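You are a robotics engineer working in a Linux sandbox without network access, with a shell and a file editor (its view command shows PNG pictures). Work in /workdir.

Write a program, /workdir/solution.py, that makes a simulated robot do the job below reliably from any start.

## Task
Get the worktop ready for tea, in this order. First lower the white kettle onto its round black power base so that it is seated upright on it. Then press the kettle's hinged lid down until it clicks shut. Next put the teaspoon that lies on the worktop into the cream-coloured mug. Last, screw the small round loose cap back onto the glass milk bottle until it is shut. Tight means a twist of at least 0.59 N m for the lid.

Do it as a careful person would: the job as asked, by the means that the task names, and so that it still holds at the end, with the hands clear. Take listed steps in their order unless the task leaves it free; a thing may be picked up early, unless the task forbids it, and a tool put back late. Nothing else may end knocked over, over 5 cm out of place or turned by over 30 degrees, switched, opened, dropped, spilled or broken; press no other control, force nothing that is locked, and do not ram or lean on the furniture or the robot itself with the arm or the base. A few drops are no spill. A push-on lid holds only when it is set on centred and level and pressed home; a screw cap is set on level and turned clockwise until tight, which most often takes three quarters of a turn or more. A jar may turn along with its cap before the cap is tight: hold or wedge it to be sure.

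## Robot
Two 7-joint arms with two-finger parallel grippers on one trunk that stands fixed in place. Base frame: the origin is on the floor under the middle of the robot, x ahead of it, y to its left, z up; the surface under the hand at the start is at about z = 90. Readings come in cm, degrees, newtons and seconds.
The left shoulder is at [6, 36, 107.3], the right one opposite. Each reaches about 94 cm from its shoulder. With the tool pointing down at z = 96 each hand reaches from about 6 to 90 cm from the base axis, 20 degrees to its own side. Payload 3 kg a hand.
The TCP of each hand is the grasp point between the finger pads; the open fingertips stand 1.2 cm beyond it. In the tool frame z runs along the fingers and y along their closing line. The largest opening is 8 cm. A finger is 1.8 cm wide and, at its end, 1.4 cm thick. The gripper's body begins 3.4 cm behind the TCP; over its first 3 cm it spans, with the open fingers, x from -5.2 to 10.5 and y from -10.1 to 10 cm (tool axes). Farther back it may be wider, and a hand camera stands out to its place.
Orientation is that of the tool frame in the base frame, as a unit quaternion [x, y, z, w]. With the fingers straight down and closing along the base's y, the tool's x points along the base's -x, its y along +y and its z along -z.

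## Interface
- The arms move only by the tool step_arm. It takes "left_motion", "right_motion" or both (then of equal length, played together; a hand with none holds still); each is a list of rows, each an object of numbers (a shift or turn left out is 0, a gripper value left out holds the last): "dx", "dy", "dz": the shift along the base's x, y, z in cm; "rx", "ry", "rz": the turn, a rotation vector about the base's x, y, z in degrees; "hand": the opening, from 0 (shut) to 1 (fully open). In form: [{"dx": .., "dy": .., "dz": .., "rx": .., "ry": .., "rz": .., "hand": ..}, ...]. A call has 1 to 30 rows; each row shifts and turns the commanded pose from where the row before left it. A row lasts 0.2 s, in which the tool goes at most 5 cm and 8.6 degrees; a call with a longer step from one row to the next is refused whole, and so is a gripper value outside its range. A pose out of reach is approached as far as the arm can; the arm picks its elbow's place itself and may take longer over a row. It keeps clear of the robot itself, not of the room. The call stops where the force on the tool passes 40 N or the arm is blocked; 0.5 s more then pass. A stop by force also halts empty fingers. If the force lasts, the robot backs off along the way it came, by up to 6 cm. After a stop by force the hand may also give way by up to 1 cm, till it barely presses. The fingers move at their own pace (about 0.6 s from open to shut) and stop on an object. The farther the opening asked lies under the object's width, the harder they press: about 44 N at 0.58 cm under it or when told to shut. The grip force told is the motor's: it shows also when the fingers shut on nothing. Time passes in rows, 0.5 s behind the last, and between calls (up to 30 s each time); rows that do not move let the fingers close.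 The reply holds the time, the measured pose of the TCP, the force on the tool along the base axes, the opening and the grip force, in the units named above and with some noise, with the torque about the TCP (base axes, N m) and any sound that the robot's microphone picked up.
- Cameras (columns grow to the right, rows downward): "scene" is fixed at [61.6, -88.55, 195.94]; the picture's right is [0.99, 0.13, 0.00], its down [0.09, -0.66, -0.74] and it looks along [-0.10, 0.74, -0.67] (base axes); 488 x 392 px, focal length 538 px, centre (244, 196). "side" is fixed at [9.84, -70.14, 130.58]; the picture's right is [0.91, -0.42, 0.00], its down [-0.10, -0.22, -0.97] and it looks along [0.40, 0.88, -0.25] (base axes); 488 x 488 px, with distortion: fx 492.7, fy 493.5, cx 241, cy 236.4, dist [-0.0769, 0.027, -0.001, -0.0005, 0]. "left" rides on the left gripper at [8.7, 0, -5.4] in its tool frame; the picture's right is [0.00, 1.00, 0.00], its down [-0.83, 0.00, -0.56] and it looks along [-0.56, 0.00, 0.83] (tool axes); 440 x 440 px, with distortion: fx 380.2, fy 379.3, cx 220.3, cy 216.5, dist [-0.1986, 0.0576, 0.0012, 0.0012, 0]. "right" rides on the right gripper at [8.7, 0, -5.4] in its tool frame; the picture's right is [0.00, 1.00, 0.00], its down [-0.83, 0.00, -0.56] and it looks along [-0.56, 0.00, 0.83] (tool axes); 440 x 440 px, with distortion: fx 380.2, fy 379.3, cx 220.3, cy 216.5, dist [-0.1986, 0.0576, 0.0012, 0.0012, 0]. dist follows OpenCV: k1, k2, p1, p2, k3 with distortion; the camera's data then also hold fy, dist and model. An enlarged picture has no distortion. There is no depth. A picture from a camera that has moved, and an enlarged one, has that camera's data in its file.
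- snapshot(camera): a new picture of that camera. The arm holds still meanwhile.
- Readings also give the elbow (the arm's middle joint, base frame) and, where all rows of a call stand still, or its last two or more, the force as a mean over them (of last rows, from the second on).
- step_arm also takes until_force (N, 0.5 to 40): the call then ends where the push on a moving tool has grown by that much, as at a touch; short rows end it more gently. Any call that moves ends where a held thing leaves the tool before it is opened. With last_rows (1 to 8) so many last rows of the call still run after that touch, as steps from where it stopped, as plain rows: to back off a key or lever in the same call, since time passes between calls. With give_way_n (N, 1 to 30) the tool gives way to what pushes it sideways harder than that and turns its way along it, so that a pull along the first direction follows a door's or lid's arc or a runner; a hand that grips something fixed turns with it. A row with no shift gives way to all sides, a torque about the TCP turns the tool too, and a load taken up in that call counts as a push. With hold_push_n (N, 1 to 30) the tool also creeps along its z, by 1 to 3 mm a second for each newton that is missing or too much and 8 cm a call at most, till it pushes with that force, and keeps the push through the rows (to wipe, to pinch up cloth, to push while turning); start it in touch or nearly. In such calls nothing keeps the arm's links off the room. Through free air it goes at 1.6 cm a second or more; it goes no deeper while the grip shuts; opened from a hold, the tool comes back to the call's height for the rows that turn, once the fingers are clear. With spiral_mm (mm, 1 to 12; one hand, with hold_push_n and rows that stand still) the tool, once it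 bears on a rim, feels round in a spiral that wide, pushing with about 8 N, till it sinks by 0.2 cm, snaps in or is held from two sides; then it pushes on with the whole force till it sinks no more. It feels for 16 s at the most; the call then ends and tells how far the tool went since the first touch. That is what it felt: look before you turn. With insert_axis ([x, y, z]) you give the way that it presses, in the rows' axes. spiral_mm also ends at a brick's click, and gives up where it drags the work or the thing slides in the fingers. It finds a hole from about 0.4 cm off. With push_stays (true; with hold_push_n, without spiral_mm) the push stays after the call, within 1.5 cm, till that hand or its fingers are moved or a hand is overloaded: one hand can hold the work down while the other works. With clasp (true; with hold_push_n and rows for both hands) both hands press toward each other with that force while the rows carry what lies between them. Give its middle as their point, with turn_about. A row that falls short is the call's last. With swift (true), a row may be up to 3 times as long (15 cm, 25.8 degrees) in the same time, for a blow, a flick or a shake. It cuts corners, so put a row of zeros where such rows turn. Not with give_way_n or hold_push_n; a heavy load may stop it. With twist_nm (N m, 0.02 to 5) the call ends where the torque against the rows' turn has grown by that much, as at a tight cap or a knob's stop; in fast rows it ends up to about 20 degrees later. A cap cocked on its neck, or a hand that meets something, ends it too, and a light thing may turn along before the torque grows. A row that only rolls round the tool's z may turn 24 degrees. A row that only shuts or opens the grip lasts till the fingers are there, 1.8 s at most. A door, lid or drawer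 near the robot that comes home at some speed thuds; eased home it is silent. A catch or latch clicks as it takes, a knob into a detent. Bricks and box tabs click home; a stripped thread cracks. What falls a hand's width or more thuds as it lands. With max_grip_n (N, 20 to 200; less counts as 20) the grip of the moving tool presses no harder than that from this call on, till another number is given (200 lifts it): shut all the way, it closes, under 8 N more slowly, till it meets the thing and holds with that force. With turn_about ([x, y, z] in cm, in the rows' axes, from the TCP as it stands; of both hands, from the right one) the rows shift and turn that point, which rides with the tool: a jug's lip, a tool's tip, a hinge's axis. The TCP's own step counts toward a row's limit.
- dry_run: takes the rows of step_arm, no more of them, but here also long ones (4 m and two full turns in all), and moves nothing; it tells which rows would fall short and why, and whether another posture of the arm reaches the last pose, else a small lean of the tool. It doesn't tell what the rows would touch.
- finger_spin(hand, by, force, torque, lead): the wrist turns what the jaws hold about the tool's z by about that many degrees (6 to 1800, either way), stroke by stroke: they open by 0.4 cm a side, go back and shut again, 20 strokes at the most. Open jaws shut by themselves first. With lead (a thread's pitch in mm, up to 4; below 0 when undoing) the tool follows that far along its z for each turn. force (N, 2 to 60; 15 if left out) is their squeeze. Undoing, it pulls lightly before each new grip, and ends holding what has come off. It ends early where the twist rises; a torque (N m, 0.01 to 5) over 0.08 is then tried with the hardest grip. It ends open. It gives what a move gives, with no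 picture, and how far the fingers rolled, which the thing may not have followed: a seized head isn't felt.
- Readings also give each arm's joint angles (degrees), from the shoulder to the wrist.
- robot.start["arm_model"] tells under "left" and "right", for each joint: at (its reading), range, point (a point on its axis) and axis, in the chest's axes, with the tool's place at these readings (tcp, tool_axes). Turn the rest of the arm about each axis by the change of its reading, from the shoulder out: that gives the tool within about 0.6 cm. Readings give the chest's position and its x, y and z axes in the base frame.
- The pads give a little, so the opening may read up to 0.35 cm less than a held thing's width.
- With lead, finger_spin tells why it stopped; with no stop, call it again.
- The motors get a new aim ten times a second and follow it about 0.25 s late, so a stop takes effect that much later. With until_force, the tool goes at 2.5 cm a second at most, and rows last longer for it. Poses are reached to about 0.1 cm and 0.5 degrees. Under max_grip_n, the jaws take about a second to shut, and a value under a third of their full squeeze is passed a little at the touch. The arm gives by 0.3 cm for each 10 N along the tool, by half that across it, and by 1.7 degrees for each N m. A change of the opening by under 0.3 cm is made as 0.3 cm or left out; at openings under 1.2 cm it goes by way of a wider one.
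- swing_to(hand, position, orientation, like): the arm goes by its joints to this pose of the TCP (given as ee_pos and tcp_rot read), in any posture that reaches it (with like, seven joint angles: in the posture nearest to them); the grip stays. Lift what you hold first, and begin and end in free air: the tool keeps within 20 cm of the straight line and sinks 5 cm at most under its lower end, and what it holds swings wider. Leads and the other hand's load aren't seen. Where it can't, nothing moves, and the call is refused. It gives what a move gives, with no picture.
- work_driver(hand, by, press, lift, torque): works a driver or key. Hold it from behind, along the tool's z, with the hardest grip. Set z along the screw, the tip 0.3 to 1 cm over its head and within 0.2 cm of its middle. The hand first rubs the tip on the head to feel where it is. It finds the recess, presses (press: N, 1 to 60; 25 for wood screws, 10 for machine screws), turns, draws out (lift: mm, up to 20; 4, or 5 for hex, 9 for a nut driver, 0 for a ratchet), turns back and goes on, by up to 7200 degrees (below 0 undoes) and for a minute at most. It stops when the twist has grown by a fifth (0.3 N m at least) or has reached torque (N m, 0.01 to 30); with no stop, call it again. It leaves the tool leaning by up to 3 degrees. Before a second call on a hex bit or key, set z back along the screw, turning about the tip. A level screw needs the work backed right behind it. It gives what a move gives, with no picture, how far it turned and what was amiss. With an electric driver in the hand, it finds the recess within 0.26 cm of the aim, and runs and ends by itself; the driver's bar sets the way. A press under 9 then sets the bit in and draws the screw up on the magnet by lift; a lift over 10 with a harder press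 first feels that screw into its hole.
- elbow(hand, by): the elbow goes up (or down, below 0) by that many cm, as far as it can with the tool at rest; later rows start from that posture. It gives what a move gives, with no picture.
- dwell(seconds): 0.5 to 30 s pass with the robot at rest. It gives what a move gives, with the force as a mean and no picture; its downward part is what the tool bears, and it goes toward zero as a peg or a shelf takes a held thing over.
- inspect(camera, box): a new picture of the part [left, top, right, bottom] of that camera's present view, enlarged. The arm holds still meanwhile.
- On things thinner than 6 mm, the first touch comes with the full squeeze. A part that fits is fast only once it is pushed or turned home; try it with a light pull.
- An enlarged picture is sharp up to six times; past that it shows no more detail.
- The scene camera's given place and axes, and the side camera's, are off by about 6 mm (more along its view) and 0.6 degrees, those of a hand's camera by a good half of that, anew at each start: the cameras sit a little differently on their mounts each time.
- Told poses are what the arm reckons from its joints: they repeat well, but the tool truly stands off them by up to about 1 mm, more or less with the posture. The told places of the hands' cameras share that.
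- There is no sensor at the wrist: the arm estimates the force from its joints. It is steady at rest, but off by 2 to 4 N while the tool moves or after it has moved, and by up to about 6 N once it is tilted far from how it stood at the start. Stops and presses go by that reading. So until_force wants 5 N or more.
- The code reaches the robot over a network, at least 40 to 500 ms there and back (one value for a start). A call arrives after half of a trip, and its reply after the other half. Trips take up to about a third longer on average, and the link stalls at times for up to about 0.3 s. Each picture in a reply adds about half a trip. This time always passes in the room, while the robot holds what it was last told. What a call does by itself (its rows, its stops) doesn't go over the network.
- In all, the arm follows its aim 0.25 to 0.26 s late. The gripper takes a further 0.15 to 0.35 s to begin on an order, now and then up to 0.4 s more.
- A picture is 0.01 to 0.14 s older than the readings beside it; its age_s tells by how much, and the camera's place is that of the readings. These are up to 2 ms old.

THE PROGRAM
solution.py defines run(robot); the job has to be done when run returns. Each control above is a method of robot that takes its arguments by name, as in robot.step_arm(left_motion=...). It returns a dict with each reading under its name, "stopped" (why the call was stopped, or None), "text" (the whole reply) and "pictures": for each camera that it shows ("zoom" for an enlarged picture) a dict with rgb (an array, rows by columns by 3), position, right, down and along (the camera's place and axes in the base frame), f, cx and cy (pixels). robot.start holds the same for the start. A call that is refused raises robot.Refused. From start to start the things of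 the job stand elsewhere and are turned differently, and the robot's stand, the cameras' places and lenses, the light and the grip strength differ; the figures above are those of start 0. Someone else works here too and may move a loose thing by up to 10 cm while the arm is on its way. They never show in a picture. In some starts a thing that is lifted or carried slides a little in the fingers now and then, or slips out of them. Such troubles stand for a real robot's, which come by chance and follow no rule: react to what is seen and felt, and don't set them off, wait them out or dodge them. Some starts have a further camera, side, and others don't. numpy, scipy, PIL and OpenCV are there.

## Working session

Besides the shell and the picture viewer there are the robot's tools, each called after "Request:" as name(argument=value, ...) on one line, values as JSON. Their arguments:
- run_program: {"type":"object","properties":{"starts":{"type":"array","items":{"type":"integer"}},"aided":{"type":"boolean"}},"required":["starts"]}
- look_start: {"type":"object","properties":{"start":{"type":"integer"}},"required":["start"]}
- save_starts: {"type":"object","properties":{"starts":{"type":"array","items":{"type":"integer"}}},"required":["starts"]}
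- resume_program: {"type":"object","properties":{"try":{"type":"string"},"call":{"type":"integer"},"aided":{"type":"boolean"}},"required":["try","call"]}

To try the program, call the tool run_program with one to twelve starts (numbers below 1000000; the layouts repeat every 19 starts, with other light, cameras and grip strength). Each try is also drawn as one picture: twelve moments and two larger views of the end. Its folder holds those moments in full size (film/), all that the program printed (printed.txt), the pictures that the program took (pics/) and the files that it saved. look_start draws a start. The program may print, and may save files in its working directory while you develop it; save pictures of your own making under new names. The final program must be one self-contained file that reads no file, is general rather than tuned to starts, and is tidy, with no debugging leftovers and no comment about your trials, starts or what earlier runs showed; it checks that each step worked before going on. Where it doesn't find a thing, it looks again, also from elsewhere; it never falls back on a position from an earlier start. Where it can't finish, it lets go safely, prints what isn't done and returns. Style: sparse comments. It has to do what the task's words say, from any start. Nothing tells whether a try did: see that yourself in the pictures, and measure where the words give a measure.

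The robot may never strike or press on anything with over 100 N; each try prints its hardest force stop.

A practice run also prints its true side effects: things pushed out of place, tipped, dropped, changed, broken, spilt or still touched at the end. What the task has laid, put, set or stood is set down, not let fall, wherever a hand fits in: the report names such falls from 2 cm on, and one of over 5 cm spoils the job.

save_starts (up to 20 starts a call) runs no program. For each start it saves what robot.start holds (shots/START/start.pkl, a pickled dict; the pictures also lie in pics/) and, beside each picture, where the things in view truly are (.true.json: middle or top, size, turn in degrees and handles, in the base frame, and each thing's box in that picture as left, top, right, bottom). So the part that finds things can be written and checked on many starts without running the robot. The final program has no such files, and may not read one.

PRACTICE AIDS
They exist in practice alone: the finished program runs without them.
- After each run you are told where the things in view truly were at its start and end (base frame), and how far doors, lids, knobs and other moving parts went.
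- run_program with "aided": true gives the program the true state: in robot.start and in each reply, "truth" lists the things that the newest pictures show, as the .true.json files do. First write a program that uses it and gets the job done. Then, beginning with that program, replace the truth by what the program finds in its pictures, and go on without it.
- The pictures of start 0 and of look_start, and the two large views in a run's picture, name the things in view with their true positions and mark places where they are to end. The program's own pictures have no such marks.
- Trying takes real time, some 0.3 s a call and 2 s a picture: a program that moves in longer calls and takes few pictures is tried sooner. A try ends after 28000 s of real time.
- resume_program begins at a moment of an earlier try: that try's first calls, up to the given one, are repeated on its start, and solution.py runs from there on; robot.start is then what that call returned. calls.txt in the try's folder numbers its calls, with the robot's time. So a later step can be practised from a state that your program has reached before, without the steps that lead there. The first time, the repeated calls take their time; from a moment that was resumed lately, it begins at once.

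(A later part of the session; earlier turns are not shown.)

```bash
cd /workdir; cat src/e_things.py src/f_find.py
```

```text
# ---------------------------------------------------------------- what the things look like

ALL, NEAR, FAR = (0, 1), (1, 0), (-1, 0)


def arc(radius, z, facing=ALL, start=0, stop=360):
    """Rows (point, tangent, normal) of a level ring; it shows where the normal faces the eye."""
    radial = heading(np.arange(start, stop, np.clip(25 / radius, 5, 10)))
    return np.c_[radius * radial + z * UP, np.cross(UP, radial), facing[0] * radial + facing[1] * UP]


def stroke(corners, step=0.5):
    points = polyline(corners, step)
    return np.c_[points, unit(np.gradient(points, axis=0)), np.zeros_like(points)]


def disc(radius, z, centre=(0, 0)):
    return np.vstack([[*centre, z] + r * radius * heading(np.arange(0, 360, step)) for r, step in ((0.5, 60), (1, 30))])


class Outline:
    """Fixed curves, and the contours of round walls (radius, z) and of tubes (x, y, z, radius)."""

    def __init__(self, curves, walls=(), tubes=()):
        self.curves = np.vstack(curves)
        self.walls = [stroke([(r, 0, z) for r, z in wall], 0.6) for wall in walls]
        self.tubes = [polyline(tube, 0.6) for tube in tubes]

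    def trace(self, eye):
        """Points and tangents of the edges that an eye at this place sees."""
        points, tangents, normals = np.split(self.curves, 3, 1)
        shown = ((eye - points) * normals).sum(-1) >= 0
        parts = [(points[shown], tangents[shown])]
        for wall, side in itertools.product(self.walls, (-1, 1)):
            radius, z, slope = wall[:, 0], wall[:, 2], wall[:, 3] / wall[:, 5]
            cosine = (radius + slope * (eye[2] - z)) / norm(eye[:2])
            radial = heading(bearing(eye) + side * np.degrees(np.arccos(cosine.clip(-1, 1))))
            shown = np.abs(cosine) < 0.95
            parts.append((level(radius[:, None] * radial, z)[shown], unit(slope[:, None] * radial + UP)[shown]))
        for tube, side in itertools.product(self.tubes, (-1, 1)):
            along, sight = unit(np.gradient(tube[:, :3], axis=0)), unit(tube[:, :3] - eye)
            across = np.cross(along, sight)
            shown = norm(across) > 0.45
            parts.append(((tube[:, :3] + side * tube[:, 3:] * unit(across))[shown], along[shown]))
        return [np.vstack(column) for column in zip(*parts)]


# A mark says how the tones at some points differ from the worktop's: their weighted sum should lie
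# nearer to the second of its levels than to the first.
Mark = namedtuple("Mark", "points weights levels")
DARK, BLUE, RED, YELLOW, ROUGH = (-1, 0, 0, 0), (0, -0.5, 1, 0), (0, 1, 0, 0), (0, -1.2, -1.5, 0), (0, 0, 0, 1)
BUSY, PLAIN = (ROUGH, (0.1, 0.5)), (ROUGH, (0.6, 0.2))

# A kind of thing, in a frame at the middle of its foot. Its keys are level curves to search for.
Kind = namedtuple("Kind", "solid outline keys marks turns")


def lid_frame(angle):
    """The kettle lid's frame, at the middle of its underside, when it stands open by the angle."""
    return frame(HINGE, turn(LEFT, angle)) @ frame(-level(HINGE))


def kettle_kind(lid_angle):
    handle = [(7.0, 17.85), (9.5, 18.1), (11.55, 17.3), (12.35, 15.7), (12.55, 7.6), (11.2, 4.8), (8.4, 3.9)]
    handle = [(x, 0, z, 1.15) for x, z in handle]
    lid, is_open = lid_frame(lid_angle), lid_angle > 45
    plate = apply(lid, np.vstack([disc(5.0, 0.3), disc(2.0, 0.5), [KNOB - 0.8 * UP]]))
    switch = [(*(r * heading(-60))[:2], 2.3, 1.5) for r in (9.3, 11.3)]
    solid = Solid(cylinders=[(0, 0, 7.9, 0, 6), (0, 0, 7.4, 6, 12), (0, 0, 6.8, 12, 19.7)],
                  balls=[*polyline(handle, 1.6), *np.c_[plate, np.full(len(plate), 1.3)], *switch, (-6.8, 0, 18.6, 1.3)])
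    brim = arc(5.85, 0.1, (0, 0), 20, 340)
    curves = [np.c_[apply(lid, brim[:, :3]), brim[:, 3:6] @ lid[:3, :3].T, brim[:, 6:]], arc(7.87, 1.9, (1, 0.09))]
    curves += [arc(5.85, 19.5, ALL, 25, 140), arc(5.85, 19.5, ALL, 220, 335)] * is_open
    marks = [Mark(points, DARK, (0.25, 0.8)) for points in (polyline(handle, 1.0)[1:-1, :3], apply(lid, disc(4.5, 0.3)))]
    outline = Outline(curves, [[(7.75, 2), (7.15, 8), (6.1, 18.5)]], [handle])
    return Kind(solid, outline, [arc(5.85, 19.5 if is_open else 20.0)], marks, True)


def mug_kind(with_spoon):
    handle = [(x, 0, z, 0.65) for x, z in ((4.3, 7.8), (5.7, 7.9), (6.8, 6.9), (7.0, 4.6), (4.3, 2.1))]
    solid = Solid(cylinders=[(0, 0, 4.0, 0, 9.6)] + [(0, 0, 5.5, 9.5, 14.5)] * with_spoon,
                  balls=polyline(handle, 1.2) + [0, 0, 0, 0.3])
    outline = Outline([arc(3.9, 9.4), arc(3.55, 9.4), arc(3.8, 0.2, NEAR)], [[(3.9, 0.8), (3.9, 9)]], [handle])
    marks = [Mark(disc(3.0, 8.5), YELLOW, (0.04, 0.12)), Mark(polyline(handle, 0.5)[2:-3, :3], YELLOW, (0, 0.06))]
    return Kind(solid, outline, [arc(3.7, 9.5)], marks, True)


def bottle_kind(capped):
    solid = Solid(cylinders=[(0, 0, 3.6, 0, 10), (0, 0, 3.0, 10, 14), (0, 0, 2.3, 14, 19.2)])
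    top = [arc(2.1, 19.15), arc(1.6, 19.05), arc(2.15, 18.0, NEAR)] if capped else [arc(1.8, 18.7), arc(1.9, 17.25)]
    wall = [(3.6, 0.8), (3.62, 8.3), (3.25, 10.5), (2.62, 13), (1.9, 16.5)]
    marks = [Mark(disc(1.8, 11), (0.2, -0.5, 1, 0), (-0.02, 0.04)), Mark(arc(1.9, 18.3)[:, :3], *BUSY)]
    return Kind(solid, Outline([*top, arc(2.6, 13), arc(3.5, 0.15, NEAR)], [wall]), [arc(1.9, 18.2)], marks, False)


def cap_kind():
    marks = [Mark(disc(1.9, 1.1), BLUE, (0, 0.08)), Mark(disc(1.9, 1.1), *BUSY), Mark(arc(3.8, 0)[:, :3], *PLAIN)]
    outline = Outline([arc(2.1, 1.1), arc(1.6, 1.05), arc(2.17, 0.02, NEAR)])
    return Kind(Solid(cylinders=[(0, 0, 2.2, 0, 1.2)]), outline, [arc(2.15, 0.8)], marks, False)


def spoon_kind():
    half = np.array([(-6.95, 0.15, 0.15), (-6.3, 0.42, 0.25), (-3, 0.3, 0.65), (0, 0.2, 1.05), (1.9, 0.15, 1.2)])
    handle = np.vstack([stroke(half * [1, side, 1], 0.45) for side in (-1, 1)])
    normals, radii = heading(np.arange(5, 360, 10)), np.array([2.15, 1.45, 0])
    bowl = np.c_[[4.8, 0, 0.9] + radii * unit(radii * normals), np.cross(UP, normals), 0 * normals]
    solid = Solid(balls=[(x, 0, 0.7, 0.7) for x in range(-6, 3)] + [(4.5, 0, 0.7, 1.5), (6, 0, 0.7, 1.1)])
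    flanks = [[(-8.5, 0, 0), (-7, 1.8 * s, 0), (1, 1.8 * s, 0), (4.5, 3 * s, 0), (8.5, 0, 0)] for s in (-1, 1)]
    marks = [Mark(disc(1.1, 0.7, (4.8, 0)), *BUSY), Mark(handle[:, :3] * [1, 0, 1], *BUSY),
             Mark(np.vstack([polyline(flank, 1.0) for flank in flanks]), *PLAIN)]
    return Kind(solid, Outline([handle, bowl]), [handle, bowl], marks, True)


def slab_kind(x, y, radius, height, blueness):
    """A thing with a rounded oblong top, whose corners have their centres at x and y."""
    corners = np.array([(x, y, height), (-x, y, height), (-x, -y, height), (x, -y, height)])
    rim = np.vstack([corner + radius * heading(np.linspace(0, 90, 6) + 90 * k) for k, corner in enumerate(corners)])
    rim = stroke(np.vstack([rim, rim[:1]]), 1.0)
    solid = Solid([[(-x - a, x + a), (-y - b, y + b), (0, height + 0.3)] for a, b in ((radius, 0), (0, radius))],
                  [(*corner[:2], radius, 0, height + 0.3) for corner in corners])
    return Kind(solid, Outline([rim]), [rim], [Mark(rim[::3, :3] * [0.92, 0.92, 1], BLUE, blueness)], False)


HINGE, KNOB = np.array([6.2, 0, 19.9]), np.array([-1.3, 0, 2.7])
SPOON_GRIP, SPOON_TIP = np.array([-3.6, 0, 0.58]), np.array([7.0, 0, 1.0])
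SPOON_BOWL = np.vstack([stroke([(x, side * y, z) for x, y, z in (
    (1.6, 0.17, 1.2), (2.3, 0.3, 1.12), (2.75, 0.62, 1.0), (3.4, 1.15, 0.9), (4.4, 1.45, 0.85), (5.5, 1.35, 0.9),
    (6.5, 0.85, 1.0), (6.95, 0.15, 1.0))], 0.15) for side in (-1, 1)])
KINDS = {
    "basin": slab_kind(8.5, 10.2, 8.0, 14.2, (0.25, 0.75)),
    "scale": slab_kind(8.9, 6.3, 2.2, 1.7, (0.03, 0.09)),
    "timer": Kind(Solid(cylinders=[(0, 0, 3.3, 0, 6.2)]), Outline([arc(3.1, 5.3)]), [arc(3.1, 5.3)],
                  [Mark(disc(2.2, 5.9), RED, (0.25, 0.75))], False),
    "kettle": kettle_kind(82),
    "base": Kind(Solid(cylinders=[(0, 0, 9.1, 0, 2.4)]), Outline([arc(8.95, 2.25), arc(7.9, 1.65), arc(9.0, 0.1, NEAR)]), [arc(9.0, 1.8)],
                 [Mark(disc(7.0, 1.7), DARK, (0.3, 0.9))], False),
    "mug": mug_kind(False),
    "bottle": bottle_kind(False),
    "cap": cap_kind(),
    "spoon": spoon_kind(),
}

# The room's frame lies on the worktop in the corner, with x toward the back wall and y toward the left one.
DEPTH = 72.6
FURNITURE = Solid([
    [(0, 50), (-300, 50), (-90, 200)], [(-300, 50), (0, 50), (-90, 200)],           # walls
    [(-33, 0), (-170, -55), (52, 200)], [(-29, 0), (-170, -55), (50, 200)],         # cupboard and its light
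    [(-38, 0), (-170, -86), (56, 200)], [(-21, 0), (-62, 0), (58, 200)],            # its handles, shelf
    [(-10, 0), (-62, 0), (41, 200)], [(-3.5, 0), (-38.5, -34.5), (12, 21)],         # brackets, plug
    [(-22, 0), (-80, -46), (0, 17)], [(-52, 0), (-170, -110), (0, 16)]])            # crockery, draining rack
WORKTOP = Solid([[(-DEPTH - 1, 0), (-300, 0), (-90, 0.5)], [(-300, 0), (-300, 0), (-90, -8)]])
BRINK = Solid([[(-300, -DEPTH), (-300, 0), (-90, 200)]])
ROOM_EDGES = Outline([stroke(ends, 2.0) for ends in (
    [(-DEPTH, -105, 0), (-DEPTH, 0, 0), (-1, 0, 0)], [(-0.5, -50, 0), (-0.5, 0, 0)], [(0, -50, 0.9), (0, 0, 0.9)],
    [(0, 0, 1), (0, 0, 35)])])


# ---------------------------------------------------------------- finding things

STAY = 0.04


def agreements(picture, poses, points, tangents, width):
    """How well the picture's edges run along curves set at the poses, point by point, and which points are in view."""
    across, along, seen = picture.edges(apply(poses, points), tangents @ np.swapaxes(poses[..., :3, :3], -1, -2), width)
    return ((across - 3 * along) / (across + 3 * along + 0.012 ** 2)).clip(-0.3), seen


def alignment(picture, poses, points, tangents, width):
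    agreement, seen = agreements(picture, poses, points, tangents, width)
    return (agreement * seen).sum(-1), seen.sum(-1)


def in_sight(points, eye, placed, depth=0.5):
    """Which points are not hidden from the eye by the solids."""
    steps = np.minimum(np.r_[1:10:1.0, 10:45:1.8][:, None, None], norm(eye - points)[:, None])
    return distance_to(placed, points + steps * unit(eye - points)).min(0) > -depth


def traced(picture, outline, pose, placed):
    points, tangents = outline.trace(apply(inv(pose), picture.eye))
    shown = in_sight(apply(pose, points), picture.eye, placed) if placed else slice(None)
    return points[shown], tangents[shown]


def settle(pictures, outline, pose, placed, reach, arm=0.0):
    """Slides an outline over its level until it fits; with a lever arm it may turn as well."""
    first = pose
    for step in reach / 2.0 ** np.arange(1, 6):
        offsets = lattice(step, step, arm and np.degrees(step / arm))
        trials, score = pose @ upright(level(offsets), offsets[:, 2]), np.full(len(offsets), 1e-3)
        for picture in pictures:
            total, seen = picture.strength(trials, *traced(picture, outline, pose, placed),
                                           step * picture.scale(place(pose)))
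            score += total / (seen + 5) * seen.mean()
        strayed = np.hypot(norm(place(trials) - place(first)), arm * np.radians(norm(turn_between(first, trials))))
        pose = trials[np.argmax(np.log(score) - STAY * (strayed / reach) ** 2)]
    return pose


def find_room(pictures):
    """The room's frame, from the worktop's front edge, the dark strip at its back and the left wall's foot."""
    angles, backs = np.meshgrid(np.arange(-70, 70.1, 1.0), np.arange(80, 150, 0.7))
    poses = upright(TOP * UP, angles.ravel()) @ frame(xyz(backs.ravel(), 0, 0))
    y = np.arange(-50, 50, 3.0)
    score = 0
    for picture in pictures:
        score += 0.6 * alignment(picture, poses, xyz(-DEPTH - 0.3, y, 0), np.tile(LEFT, (len(y), 1)), 2.2)[0]
        (top, a), (strip, _), (wall, b) = (picture.colours(apply(poses, xyz(x, y, z)))
                                           for x, z in ((-2.5, 0), (-0.3, 0.4), (0, 2.8)))
        score += 3 * (np.clip((np.minimum(top, wall) - strip)[..., 0] / 0.5 - 0.6, 0, 1) * a * b).sum(-1)
    poses = poses[np.argmax(score)] @ frame(xyz(0, np.arange(45, 110, 0.4), 0))
    corner = stroke([(-DEPTH, 0, 0), (0, 0, 0), (0, 0, 40)], 2.0)
    score = sum(alignment(picture, poses, corner[:, :3], corner[:, 3:6], 1.4)[0] for picture in pictures)
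    return poses[np.argmax(score)]


def worktop_tone(picture, room):
    tones, seen = picture.colours(apply(room, lattice(3, 5, 0, count=11) + [-37, -56, 0]))
    tones = tones[seen > 0.9] if (seen > 0.9).sum() > 5 else picture.tones[::9, ::9].reshape(-1, 4)
    return np.median(tones[tones[:, 0] >= np.percentile(tones[:, 0], 30)], 0) * [1, 1, 1, 0]


def marked(pictures, marks, poses, room):
    """How well the pictures show all the marks at each of the poses, up to 1."""
    grounds, result = [worktop_tone(picture, room) for picture in pictures], 1.0
    for points, weights, (bad, good) in marks:
        total, count = 0, 0
        for picture, ground in zip(pictures, grounds):
            tones, seen = picture.colours(apply(poses, points))
            shown = np.clip(((tones - ground) @ weights - bad) / (good - bad), 0, 1)
            total, count = total + (shown * seen).sum(-1), count + seen.sum(-1)
        result = result * np.minimum(1, 0.15 + (total + 0.5) / (count + 1))
    return result


def response(chart, key, yaw):
    """How well the chart's edges follow a key curve that is turned by yaw, for each of its places."""
    half = int(norm(key[:, :2]).max() * chart.density) + 3
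    cells = np.round(key[:, :3] @ turn(UP, yaw).T * chart.density).astype(int) + half
    kernel = np.zeros((2 * half + 1, 2 * half + 1, 3), np.float32)
    np.add.at(kernel, (cells[:, 1], cells[:, 0]), level(-heading(2 * (bearing(key[:, 3:6]) + yaw)), 1) / len(cells))
    cosine, sine, views = (cv2.filter2D(image, -1, blur(kernel[..., k], 0.8), borderType=cv2.BORDER_CONSTANT)
                           for k, image in enumerate(chart.section(float(key[:, 2].mean().round(1)))))
    return (cosine + sine) / (views + 0.6)


def candidates(chart, kind):
    """Poses at which all the kind's keys fit the chart better than nearby, and how well."""
    best, best_yaw = np.full(chart.x.shape, -1.0), np.zeros(chart.x.shape)
    for yaw in np.arange(0, 360, 4 if len(kind.keys) > 1 else 360):
        score = np.min([response(chart, key, yaw) for key in kind.keys], 0)
        best_yaw[score > best] = yaw
        best = np.maximum(best, score)
    cells = np.nonzero((best == ndimage.maximum_filter(best, 7)) & (best > 0.03))
    return chart.pose @ upright(xyz(chart.x[cells], chart.y[cells], 0), best_yaw[cells]), best[cells]


def likeness(pictures, kind, pose, others):
    """How well the edges in the pictures follow the kind's outline at the pose, up to 1."""
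    total, count = 0, 0
    for picture in pictures:
        edges = traced(picture, kind.outline, pose, others + [(pose, kind.solid)])
        agreement, seen = alignment(picture, pose, *edges, 0.08 * picture.scale(apply(pose, kind.keys[0][0, :3])))
        total, count = total + agreement, count + seen
    return total / (count + 12)


def best_turn(pictures, kind, pose, room):
    poses = pose @ upright((0, 0, 0), np.arange(0, 360, 8.0))
    pictures = [picture for picture in pictures if picture.colours(apply(pose, kind.keys[0][:, :3]))[1].any()]
    score = 60.0 * len(pictures) * marked(pictures, kind.marks, poses, room) + np.zeros(len(poses))
    for picture, (k, trial) in itertools.product(pictures, enumerate(poses)):
        edges = traced(picture, kind.outline, trial, [(trial, kind.solid)])
        total, seen = alignment(picture, trial, *edges, 0.3 * picture.scale(place(pose)))
        score[k] += total - 0.25 * seen
    return poses[np.argmax(score)]


def fit(pictures, kind, pose, others):
    return settle(pictures, kind.outline, pose, others + [(pose, kind.solid)], 0.8, 7.0 * kind.turns)


def find(chart, kind, room, others):
    """The likeliest pose of a kind of thing on the worktop, and how sure it is, up to 1."""
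    pictures, (poses, scores) = chart.pictures, candidates(chart, kind)
    spots = place(inv(room) @ poses)
    free = (spots[:, 0] > -DEPTH) & (distance_to([(room, FURNITURE), *others], place(poses) + 0.8 * UP) > 0)
    poses, scores, found = poses[free], scores[free], [(None, 0.0)]
    if not len(poses):
        return found[0]
    free_turn = kind.turns and len(kind.keys) == 1
    trials = poses[:, None] @ upright((0, 0, 0), np.arange(0, 360, 15 if free_turn else 360))
    scores = scores * marked(pictures, kind.marks, trials, room).max(1)
    for k in np.argsort(-scores)[:4]:
        if scores[k] > 0.5 * scores.max():
            pose = fit(pictures, kind, best_turn(pictures, kind, poses[k], room) if free_turn else poses[k], others)
            found.append((pose, likeness(pictures, kind, pose, others) * marked(pictures, kind.marks, pose, room)))
    return max(found, key=lambda pair: pair[1])


def spoon_in_hand(picture, tool, held, rolled):
    """The tool's pose in the frame of a spoon that may have swivelled and slid between the pads; and how sure that is."""
    pitches, slides = (grid.ravel() for grid in np.meshgrid(np.arange(-10, 90, 2.0), np.arange(-0.4, 2.1, 0.2)))
    helds, scores = frame(xyz(-slides, 0, 0)) @ held @ frame(axes=turn(LEFT, pitches)), []
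    for roll in (-90, 90) if rolled else (0,):
        spoons = tool @ inv(helds) @ frame(SPOON_GRIP, turn(AHEAD, roll) @ turn(LEFT, 7 * rolled)) @ frame(-SPOON_GRIP)
        total, seen = alignment(picture, spoons, SPOON_BOWL[:, :3], SPOON_BOWL[:, 3:6], 1.4)
        scores.append(total / (seen + 12))
    scores = np.max(scores, 0)
    return helds[np.argmax(scores - 0.01 * np.minimum(np.abs(pitches / 5) + np.abs(slides / 0.5), 4))], scores.max()


def spoon_in_mug(picture, mug):
    """How surely the picture shows a spoon's handle that leans out of the mug, both within its mouth and beyond it."""
    azimuth, skew, pitch = np.meshgrid(np.arange(0, 360, 3.0), np.arange(-20, 21, 10.0), np.arange(55, 76, 5.0))
    spoons = upright((0, 0, 0), azimuth) @ frame((-3.3, 0, 9.5), turn(UP, skew) @ turn(LEFT, pitch)) @ frame(-SPOON_GRIP)
    handle, eye = KINDS["spoon"].keys[0], apply(inv(mug), picture.eye)
    points = apply(spoons, handle[:, :3])
    radius = norm(level(points + (eye - points) * (9.5 - points[..., 2:]) / (eye[2] - points[..., 2:])))
    agreement, seen = agreements(picture, mug @ spoons, handle[:, :3], handle[:, 3:6], 0.08 * picture.scale(place(mug)))
    parts = seen * [radius < 3.2, (radius > 4.3) & (points[..., 2] > 9.5)]
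    return ((agreement * parts).sum(-1) / (parts.sum(-1) + 5)).min(0).max()
```

```bash
cd /workdir; cat src/g_kitchen.py src/h_carry.py
```

```text
# ---------------------------------------------------------------- going about in the kitchen

POST = (-13, 0, 7, 0, 165)
UNSEEN = Solid([[(-DEPTH - 6, 0), (-300, 0), (0, 33)]])
SURVEY = [(-56, -18, 0), (-18, -20, 0), (-58, -50, 0), (-36, -58, 0), (-58, -80, 0)]
SURE = 0.25


def varied(plans, count):
    """The best plans whose postures differ from each other."""
    chosen = []
    for plan in plans:
        if len(chosen) < count and all(norm(plan.posture - other.posture) > 30 for other in chosen):
            chosen.append(plan)
    return chosen


class Kitchen:
    """What is known of the room and its things, and how the arms move and look about in it."""

    def __init__(self, rig):
        self.rig, self.kinds = rig, dict(KINDS)
        self.at, self.sights, self.stowed = {}, {}, set()
        pictures = [rig.snapshot(hand) for hand in HANDS]
        self.room = settle(pictures, ROOM_EDGES, find_room(pictures), [], 2.4, 60)

    def note(self, name, pose, pictures=()):
        """Notes where a thing is, and the close pictures that show it there."""
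        self.at[name], self.sights[name] = pose, list(pictures)

    def placed(self, *without):
        return [(pose, self.kinds[name].solid) for name, pose in self.at.items() if name not in without]

    def fixed(self, *without):
        return [(self.room, FURNITURE)] + self.placed(*without)

    def on_worktop(self, poses, margin):
        return place(inv(self.room) @ poses)[..., 0] > margin - DEPTH

    def task(self, name):
        return Task(self.kinds[name].solid, self.at[name])

    def space(self, hand, *without, opening=None, posture=None, beside=None, extra=()):
        """Room for a hand, some things left out; by default for the arms and fingers as they stand."""
        rig, other = self.rig, partner(hand)
        beside = rig.joints(other) if beside is None else beside
        centres, radii = rig.arms[other].balls(beside[None], np.vstack([HAND_BALLS, finger_balls(8)]))
        robot = Solid(cylinders=[POST], balls=np.c_[centres[0], radii + 0.5])
        return Space(rig.arms[hand], rig.joints(hand) if posture is None else posture,
                     [*self.fixed(*without), (np.eye(4), robot), *extra], (self.room, WORKTOP),
                     rig.opening(hand) if opening is None else opening)

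    def hands_for(self, point):
        return sorted(HANDS, key=lambda hand: norm(self.rig.arms[hand].shoulder - point))

    def reach(self, hand, plans, space=None):
        """Takes the arm to the posture of the first plan to which there is a way; gives that plan."""
        space = space or self.space(hand)
        for plan in varied(plans, 5):
            route = space.route(plan.posture)
            if route:
                self.rig.travel(hand, route)
                return plan
        raise Trouble(f"there is no free way for the {hand} arm")

    def park(self, *hands):
        for hand in hands:
            postures = REST + np.outer([40, 25, 10, 0], np.eye(7)[0]) * (1 if hand == "left" else -1)
            best = postures[np.argmax(np.minimum(self.space(hand).clearance(postures), 5))]
            if np.abs(self.rig.joints(hand) - best).max() > 8:
                self.reach(hand, [Plan(0, best, 0)])

    def view(self, point, distance, extra=(), n=1000):
        """A picture of a point by the nearer hand, from a free place that is as high over it as may be."""
        hand = self.hands_for(point)[0]
        space = self.space(hand, extra=extra)
        pitch, stretch = draw(40, 85, n), draw(0.9, 1.5, n)
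        axes = turn(UP, draw(0, 360, n)) @ turn(LEFT, 90 + pitch) @ turn(UP, draw(0, 360, n))
        eyes = backed(frame(point, axes), distance * stretch)
        sight = point + np.linspace(0.3, 1, 14)[:, None, None] * (place(eyes) - point)
        merit = (0.4 * np.minimum(distance_to(space.obstacles[:len(self.at) + 2], sight).min(0), 8)
                 + 0.06 * np.minimum(pitch, 72) - 4 * np.maximum(stretch, 1.1))
        tools = eyes @ inv(self.rig.mounts[hand])
        self.reach(hand, space.sift(tools[:, None], merit=merit, tries=n, need=2.5, thrift=0.02), space)
        return self.rig.snapshot(hand)

    def survey(self):
        """Looks over the whole worktop from high up, and again from elsewhere for what is missing."""
        pictures, missing = [], [name for name in KINDS if name not in self.stowed]
        if self.at:
            self.park(*HANDS)
        for spread in (0, 6, 10):
            for point in apply(self.room, SURVEY + level(RNG.normal(0, spread, (len(SURVEY), 3)))):
                with suppress(Trouble):
                    pictures.append(self.view(point, 52, [(self.room, UNSEEN)]))
            if not pictures:
                raise Trouble("the worktop cannot be seen")
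            self.room = settle(pictures, ROOM_EDGES, self.room, [], 1.6, 60)
            chart = Chart(pictures, self.room @ frame((-37, -58, 0)), (42, 62), 4)
            for name in list(missing):
                pose, score = find(chart, self.kinds[name], self.room, self.placed(*missing))
                if score > SURE:
                    self.note(name, pose)
                    missing.remove(name)
            if not missing:
                break
        self.park(*HANDS)

    def look_at(self, name, distance):
        if name not in self.at:
            raise Trouble(f"the {name} is not to be found")
        spot, height = place(self.at[name]), self.kinds[name].keys[0][:, 2].mean()
        self.park(self.hands_for(spot + 0.5 * height * UP)[1])
        return self.view(spot + 0.5 * height * UP, distance + 0.8 * height)

    def locate(self, name):
        """Finds a thing anew from close by."""
        pictures = []
        for distance in (24, 32, 40):
            pictures.append(self.look_at(name, distance))
            chart = Chart(pictures, frame(place(self.at[name])), (20, 20), 5)
            pose, score = find(chart, self.kinds[name], self.room, self.placed(name))
            if score > SURE:
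                return self.note(name, pose, pictures)
        raise Trouble(f"the {name} is no longer where it was")

    def confirm(self, name, picture):
        """Checks in a new picture that a thing still stands in its place, and measures it once more."""
        kind, others, pictures = self.kinds[name], self.placed(name), self.sights[name] + [picture]
        pose = fit(pictures, kind, self.at[name], others)
        if likeness([picture], kind, pose, others) < SURE:
            raise Trouble(f"the {name} is no longer where it was")
        self.note(name, pose, pictures)
        return pose


# ---------------------------------------------------------------- picking up and carrying

# Tool poses in the thing's frame, the opening to come with, and the range of widths that mean a hold.
Grasp = namedtuple("Grasp", "poses opening widths")
Carry = namedtuple("Carry", "grasp track posture score")
LOW, HIGH = 1.3, 3.7
WEIGHTS = {"kettle": 10.8, "bottle": 4.0}


def by_handle(n):
    side = RNG.choice([-1, 1], n)
    return Grasp(tool_pose((9, 0, 18), 180 + side * draw(48, 75, n), 90, RNG.choice([-90, 90], n)), 4.6, (1.9, 3.1))


def by_rim(n):
    side = RNG.choice([-1, 1], n)
    poses = tool_pose(xyz(0, 6.05 * side, 17.9), 0, draw(-5, 30, n), RNG.choice([0, 180], n))
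    return Grasp(frame(place(poses), turn(AHEAD, 5 * side) @ poses[:, :3, :3]), 4.0, (0.1, 1.0))


def by_neck(n):
    return Grasp(tool_pose((0, 0, 16), draw(0, 360, n), draw(35, 75, n), RNG.choice([0, 180], n)), 7.0, (3.2, 4.9))


def either_way(swing):
    """Turns of nearly a half circle may go the other way round."""
    swing = wrap(swing)
    return swing - 360 * np.sign(swing) * (np.abs(swing) > draw(110, 250, len(swing)))


def rebased(track, start):
    """The track, bent a little so that it begins at the pose start."""
    part = np.r_[1, np.linspace(1, 0, len(track) - 2), 0]
    return upright(place(track) + np.outer(part, place(start) - place(track[0])),
                   yaw_of(track) + part * wrap(yaw_of(start) - yaw_of(track[0])))


class Porter(Kitchen):
    """Takes hold of things, and carries the upright ones low over the worktop."""

    def room_around(self, name, poses):
        """The gap that a thing at each of the poses would have to all else."""
        shell = self.kinds[name].solid.shell
        return (distance_to(self.fixed(name), apply(poses, shell[:, :3])) - shell[:, 3]).min(-1)

    def tracks(self, name, start, goal, swing):
        """Ways for a thing: up, over on a curve while it turns by swing, higher where something lies, and down."""
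        n, part = len(swing), np.linspace(0, 1, 12)
        a, b = (np.broadcast_to(point, (n, 3))[:, None] for point in (place(start), goal))
        arch = 4 * part * (1 - part)
        bow = arch * (RNG.normal(0, 0.18, (n, 1)) + RNG.normal(0, 0.15, (n, 1)) * (1 - 2 * part))
        way = level(a + part[:, None] * (b - a) + bow[..., None] * np.cross(UP, b - a), TOP)
        yaws = yaw_of(start)[..., None] + swing[:, None] * part + arch * RNG.normal(0, 15 + 0.15 * np.abs(swing))[:, None]
        shell = self.kinds[name].solid.shell
        foot = shell[shell[:, 2] < 3]
        gaps = distance_to(self.placed(name), apply(upright(way, yaws), foot[:, :3])) - foot[:, 3]
        near = ndimage.binary_dilation(gaps.min(-1) < 0.9, [[1, 1, 1]])
        way[..., 2] += np.maximum(np.where(near, HIGH, LOW), RNG.choice([0, 0, 0, 0, HIGH, 7.8, 11], (n, 1)))
        return upright(np.concatenate([a, way, b], 1), np.pad(yaws, ((0, 0), (1, 1)), "edge"))

    def carries(self, hand, name, grasp, track, merit=0.0):
        """Ranks the ways of carrying a thing, one for each pair of a grasp pose and a track."""
        held = track @ grasp.poses[:, None]
        paths = np.concatenate([chain(backed(held[:, 0], 9), (held[:, 0], 3))[:, :-1], held,
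                                blend(held[:, -1], backed(held[:, -1], 8), 3)], 1)
        poses, solid = np.pad(track, ((0, 0), (3, 3), (0, 0), (0, 0)), "edge"), self.kinds[name].solid
        space = self.space(hand, name, opening=grasp.opening)
        index = space.passable(paths, Task(solid, poses))[:1500]
        gap = self.room_around(name, track[index, 1:-1])
        fine = gap.min(1) > np.minimum(0.8, gap[:, [0, -1]].min(1).clip(0.1) - 0.3)
        index, gap = index[fine], gap[fine]
        merit = (np.broadcast_to(merit, len(track))[index] + 0.3 * np.minimum(gap, 3).mean(1) + np.minimum(gap.min(1), 1.5)
                 - 2.0 * (place(track)[index, 1:-1, 2].mean(1) - TOP))
        return [Carry(grasp._replace(poses=grasp.poses[index[k]]), track[index[k]], posture, score)
                for k, posture, score in space.sift(paths[index], Task(solid, poses[index]), merit, tries=1500)]

    def holds(self, hand, grasp):
        return grasp.widths[0] <= self.rig.opening(hand) <= grasp.widths[1]

    def check_hold(self, hand, name, grasp):
        if not self.holds(hand, grasp):
            raise Trouble(f"the {hand} hand does not hold the {name}")

    def set_down(self, hand, tool, weight=0.0):
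        """Lowers the load at the tool pose until it bears; tells how far above that pose this was."""
        self.rig.glide(hand, lifted(tool, -1.0), 0.2, until_force=max(5.0, weight + 2.5))
        return place(self.rig.pose(hand))[2] - place(tool)[2]

    @contextmanager
    def gripping(self, hand, name, tool, grasp):
        """Goes in to the tool pose and grips a standing thing; in the end lets go of it and backs away."""
        rig = self.rig
        try:
            rig.move(hand, np.array([backed(tool, 6), tool]), until_force=8)
            rig.grip(hand, 0)
            self.check_hold(hand, name, grasp)
            yield
        finally:
            rig.grip(hand, grasp.opening)
            way_out = 8 + min(0.0, (place(rig.pose(hand)) - place(tool)) @ tool[:3, 2]) * (not self.gripped)
            rig.glide(hand, backed(rig.pose(hand), way_out), 1.5, ease=3)
```

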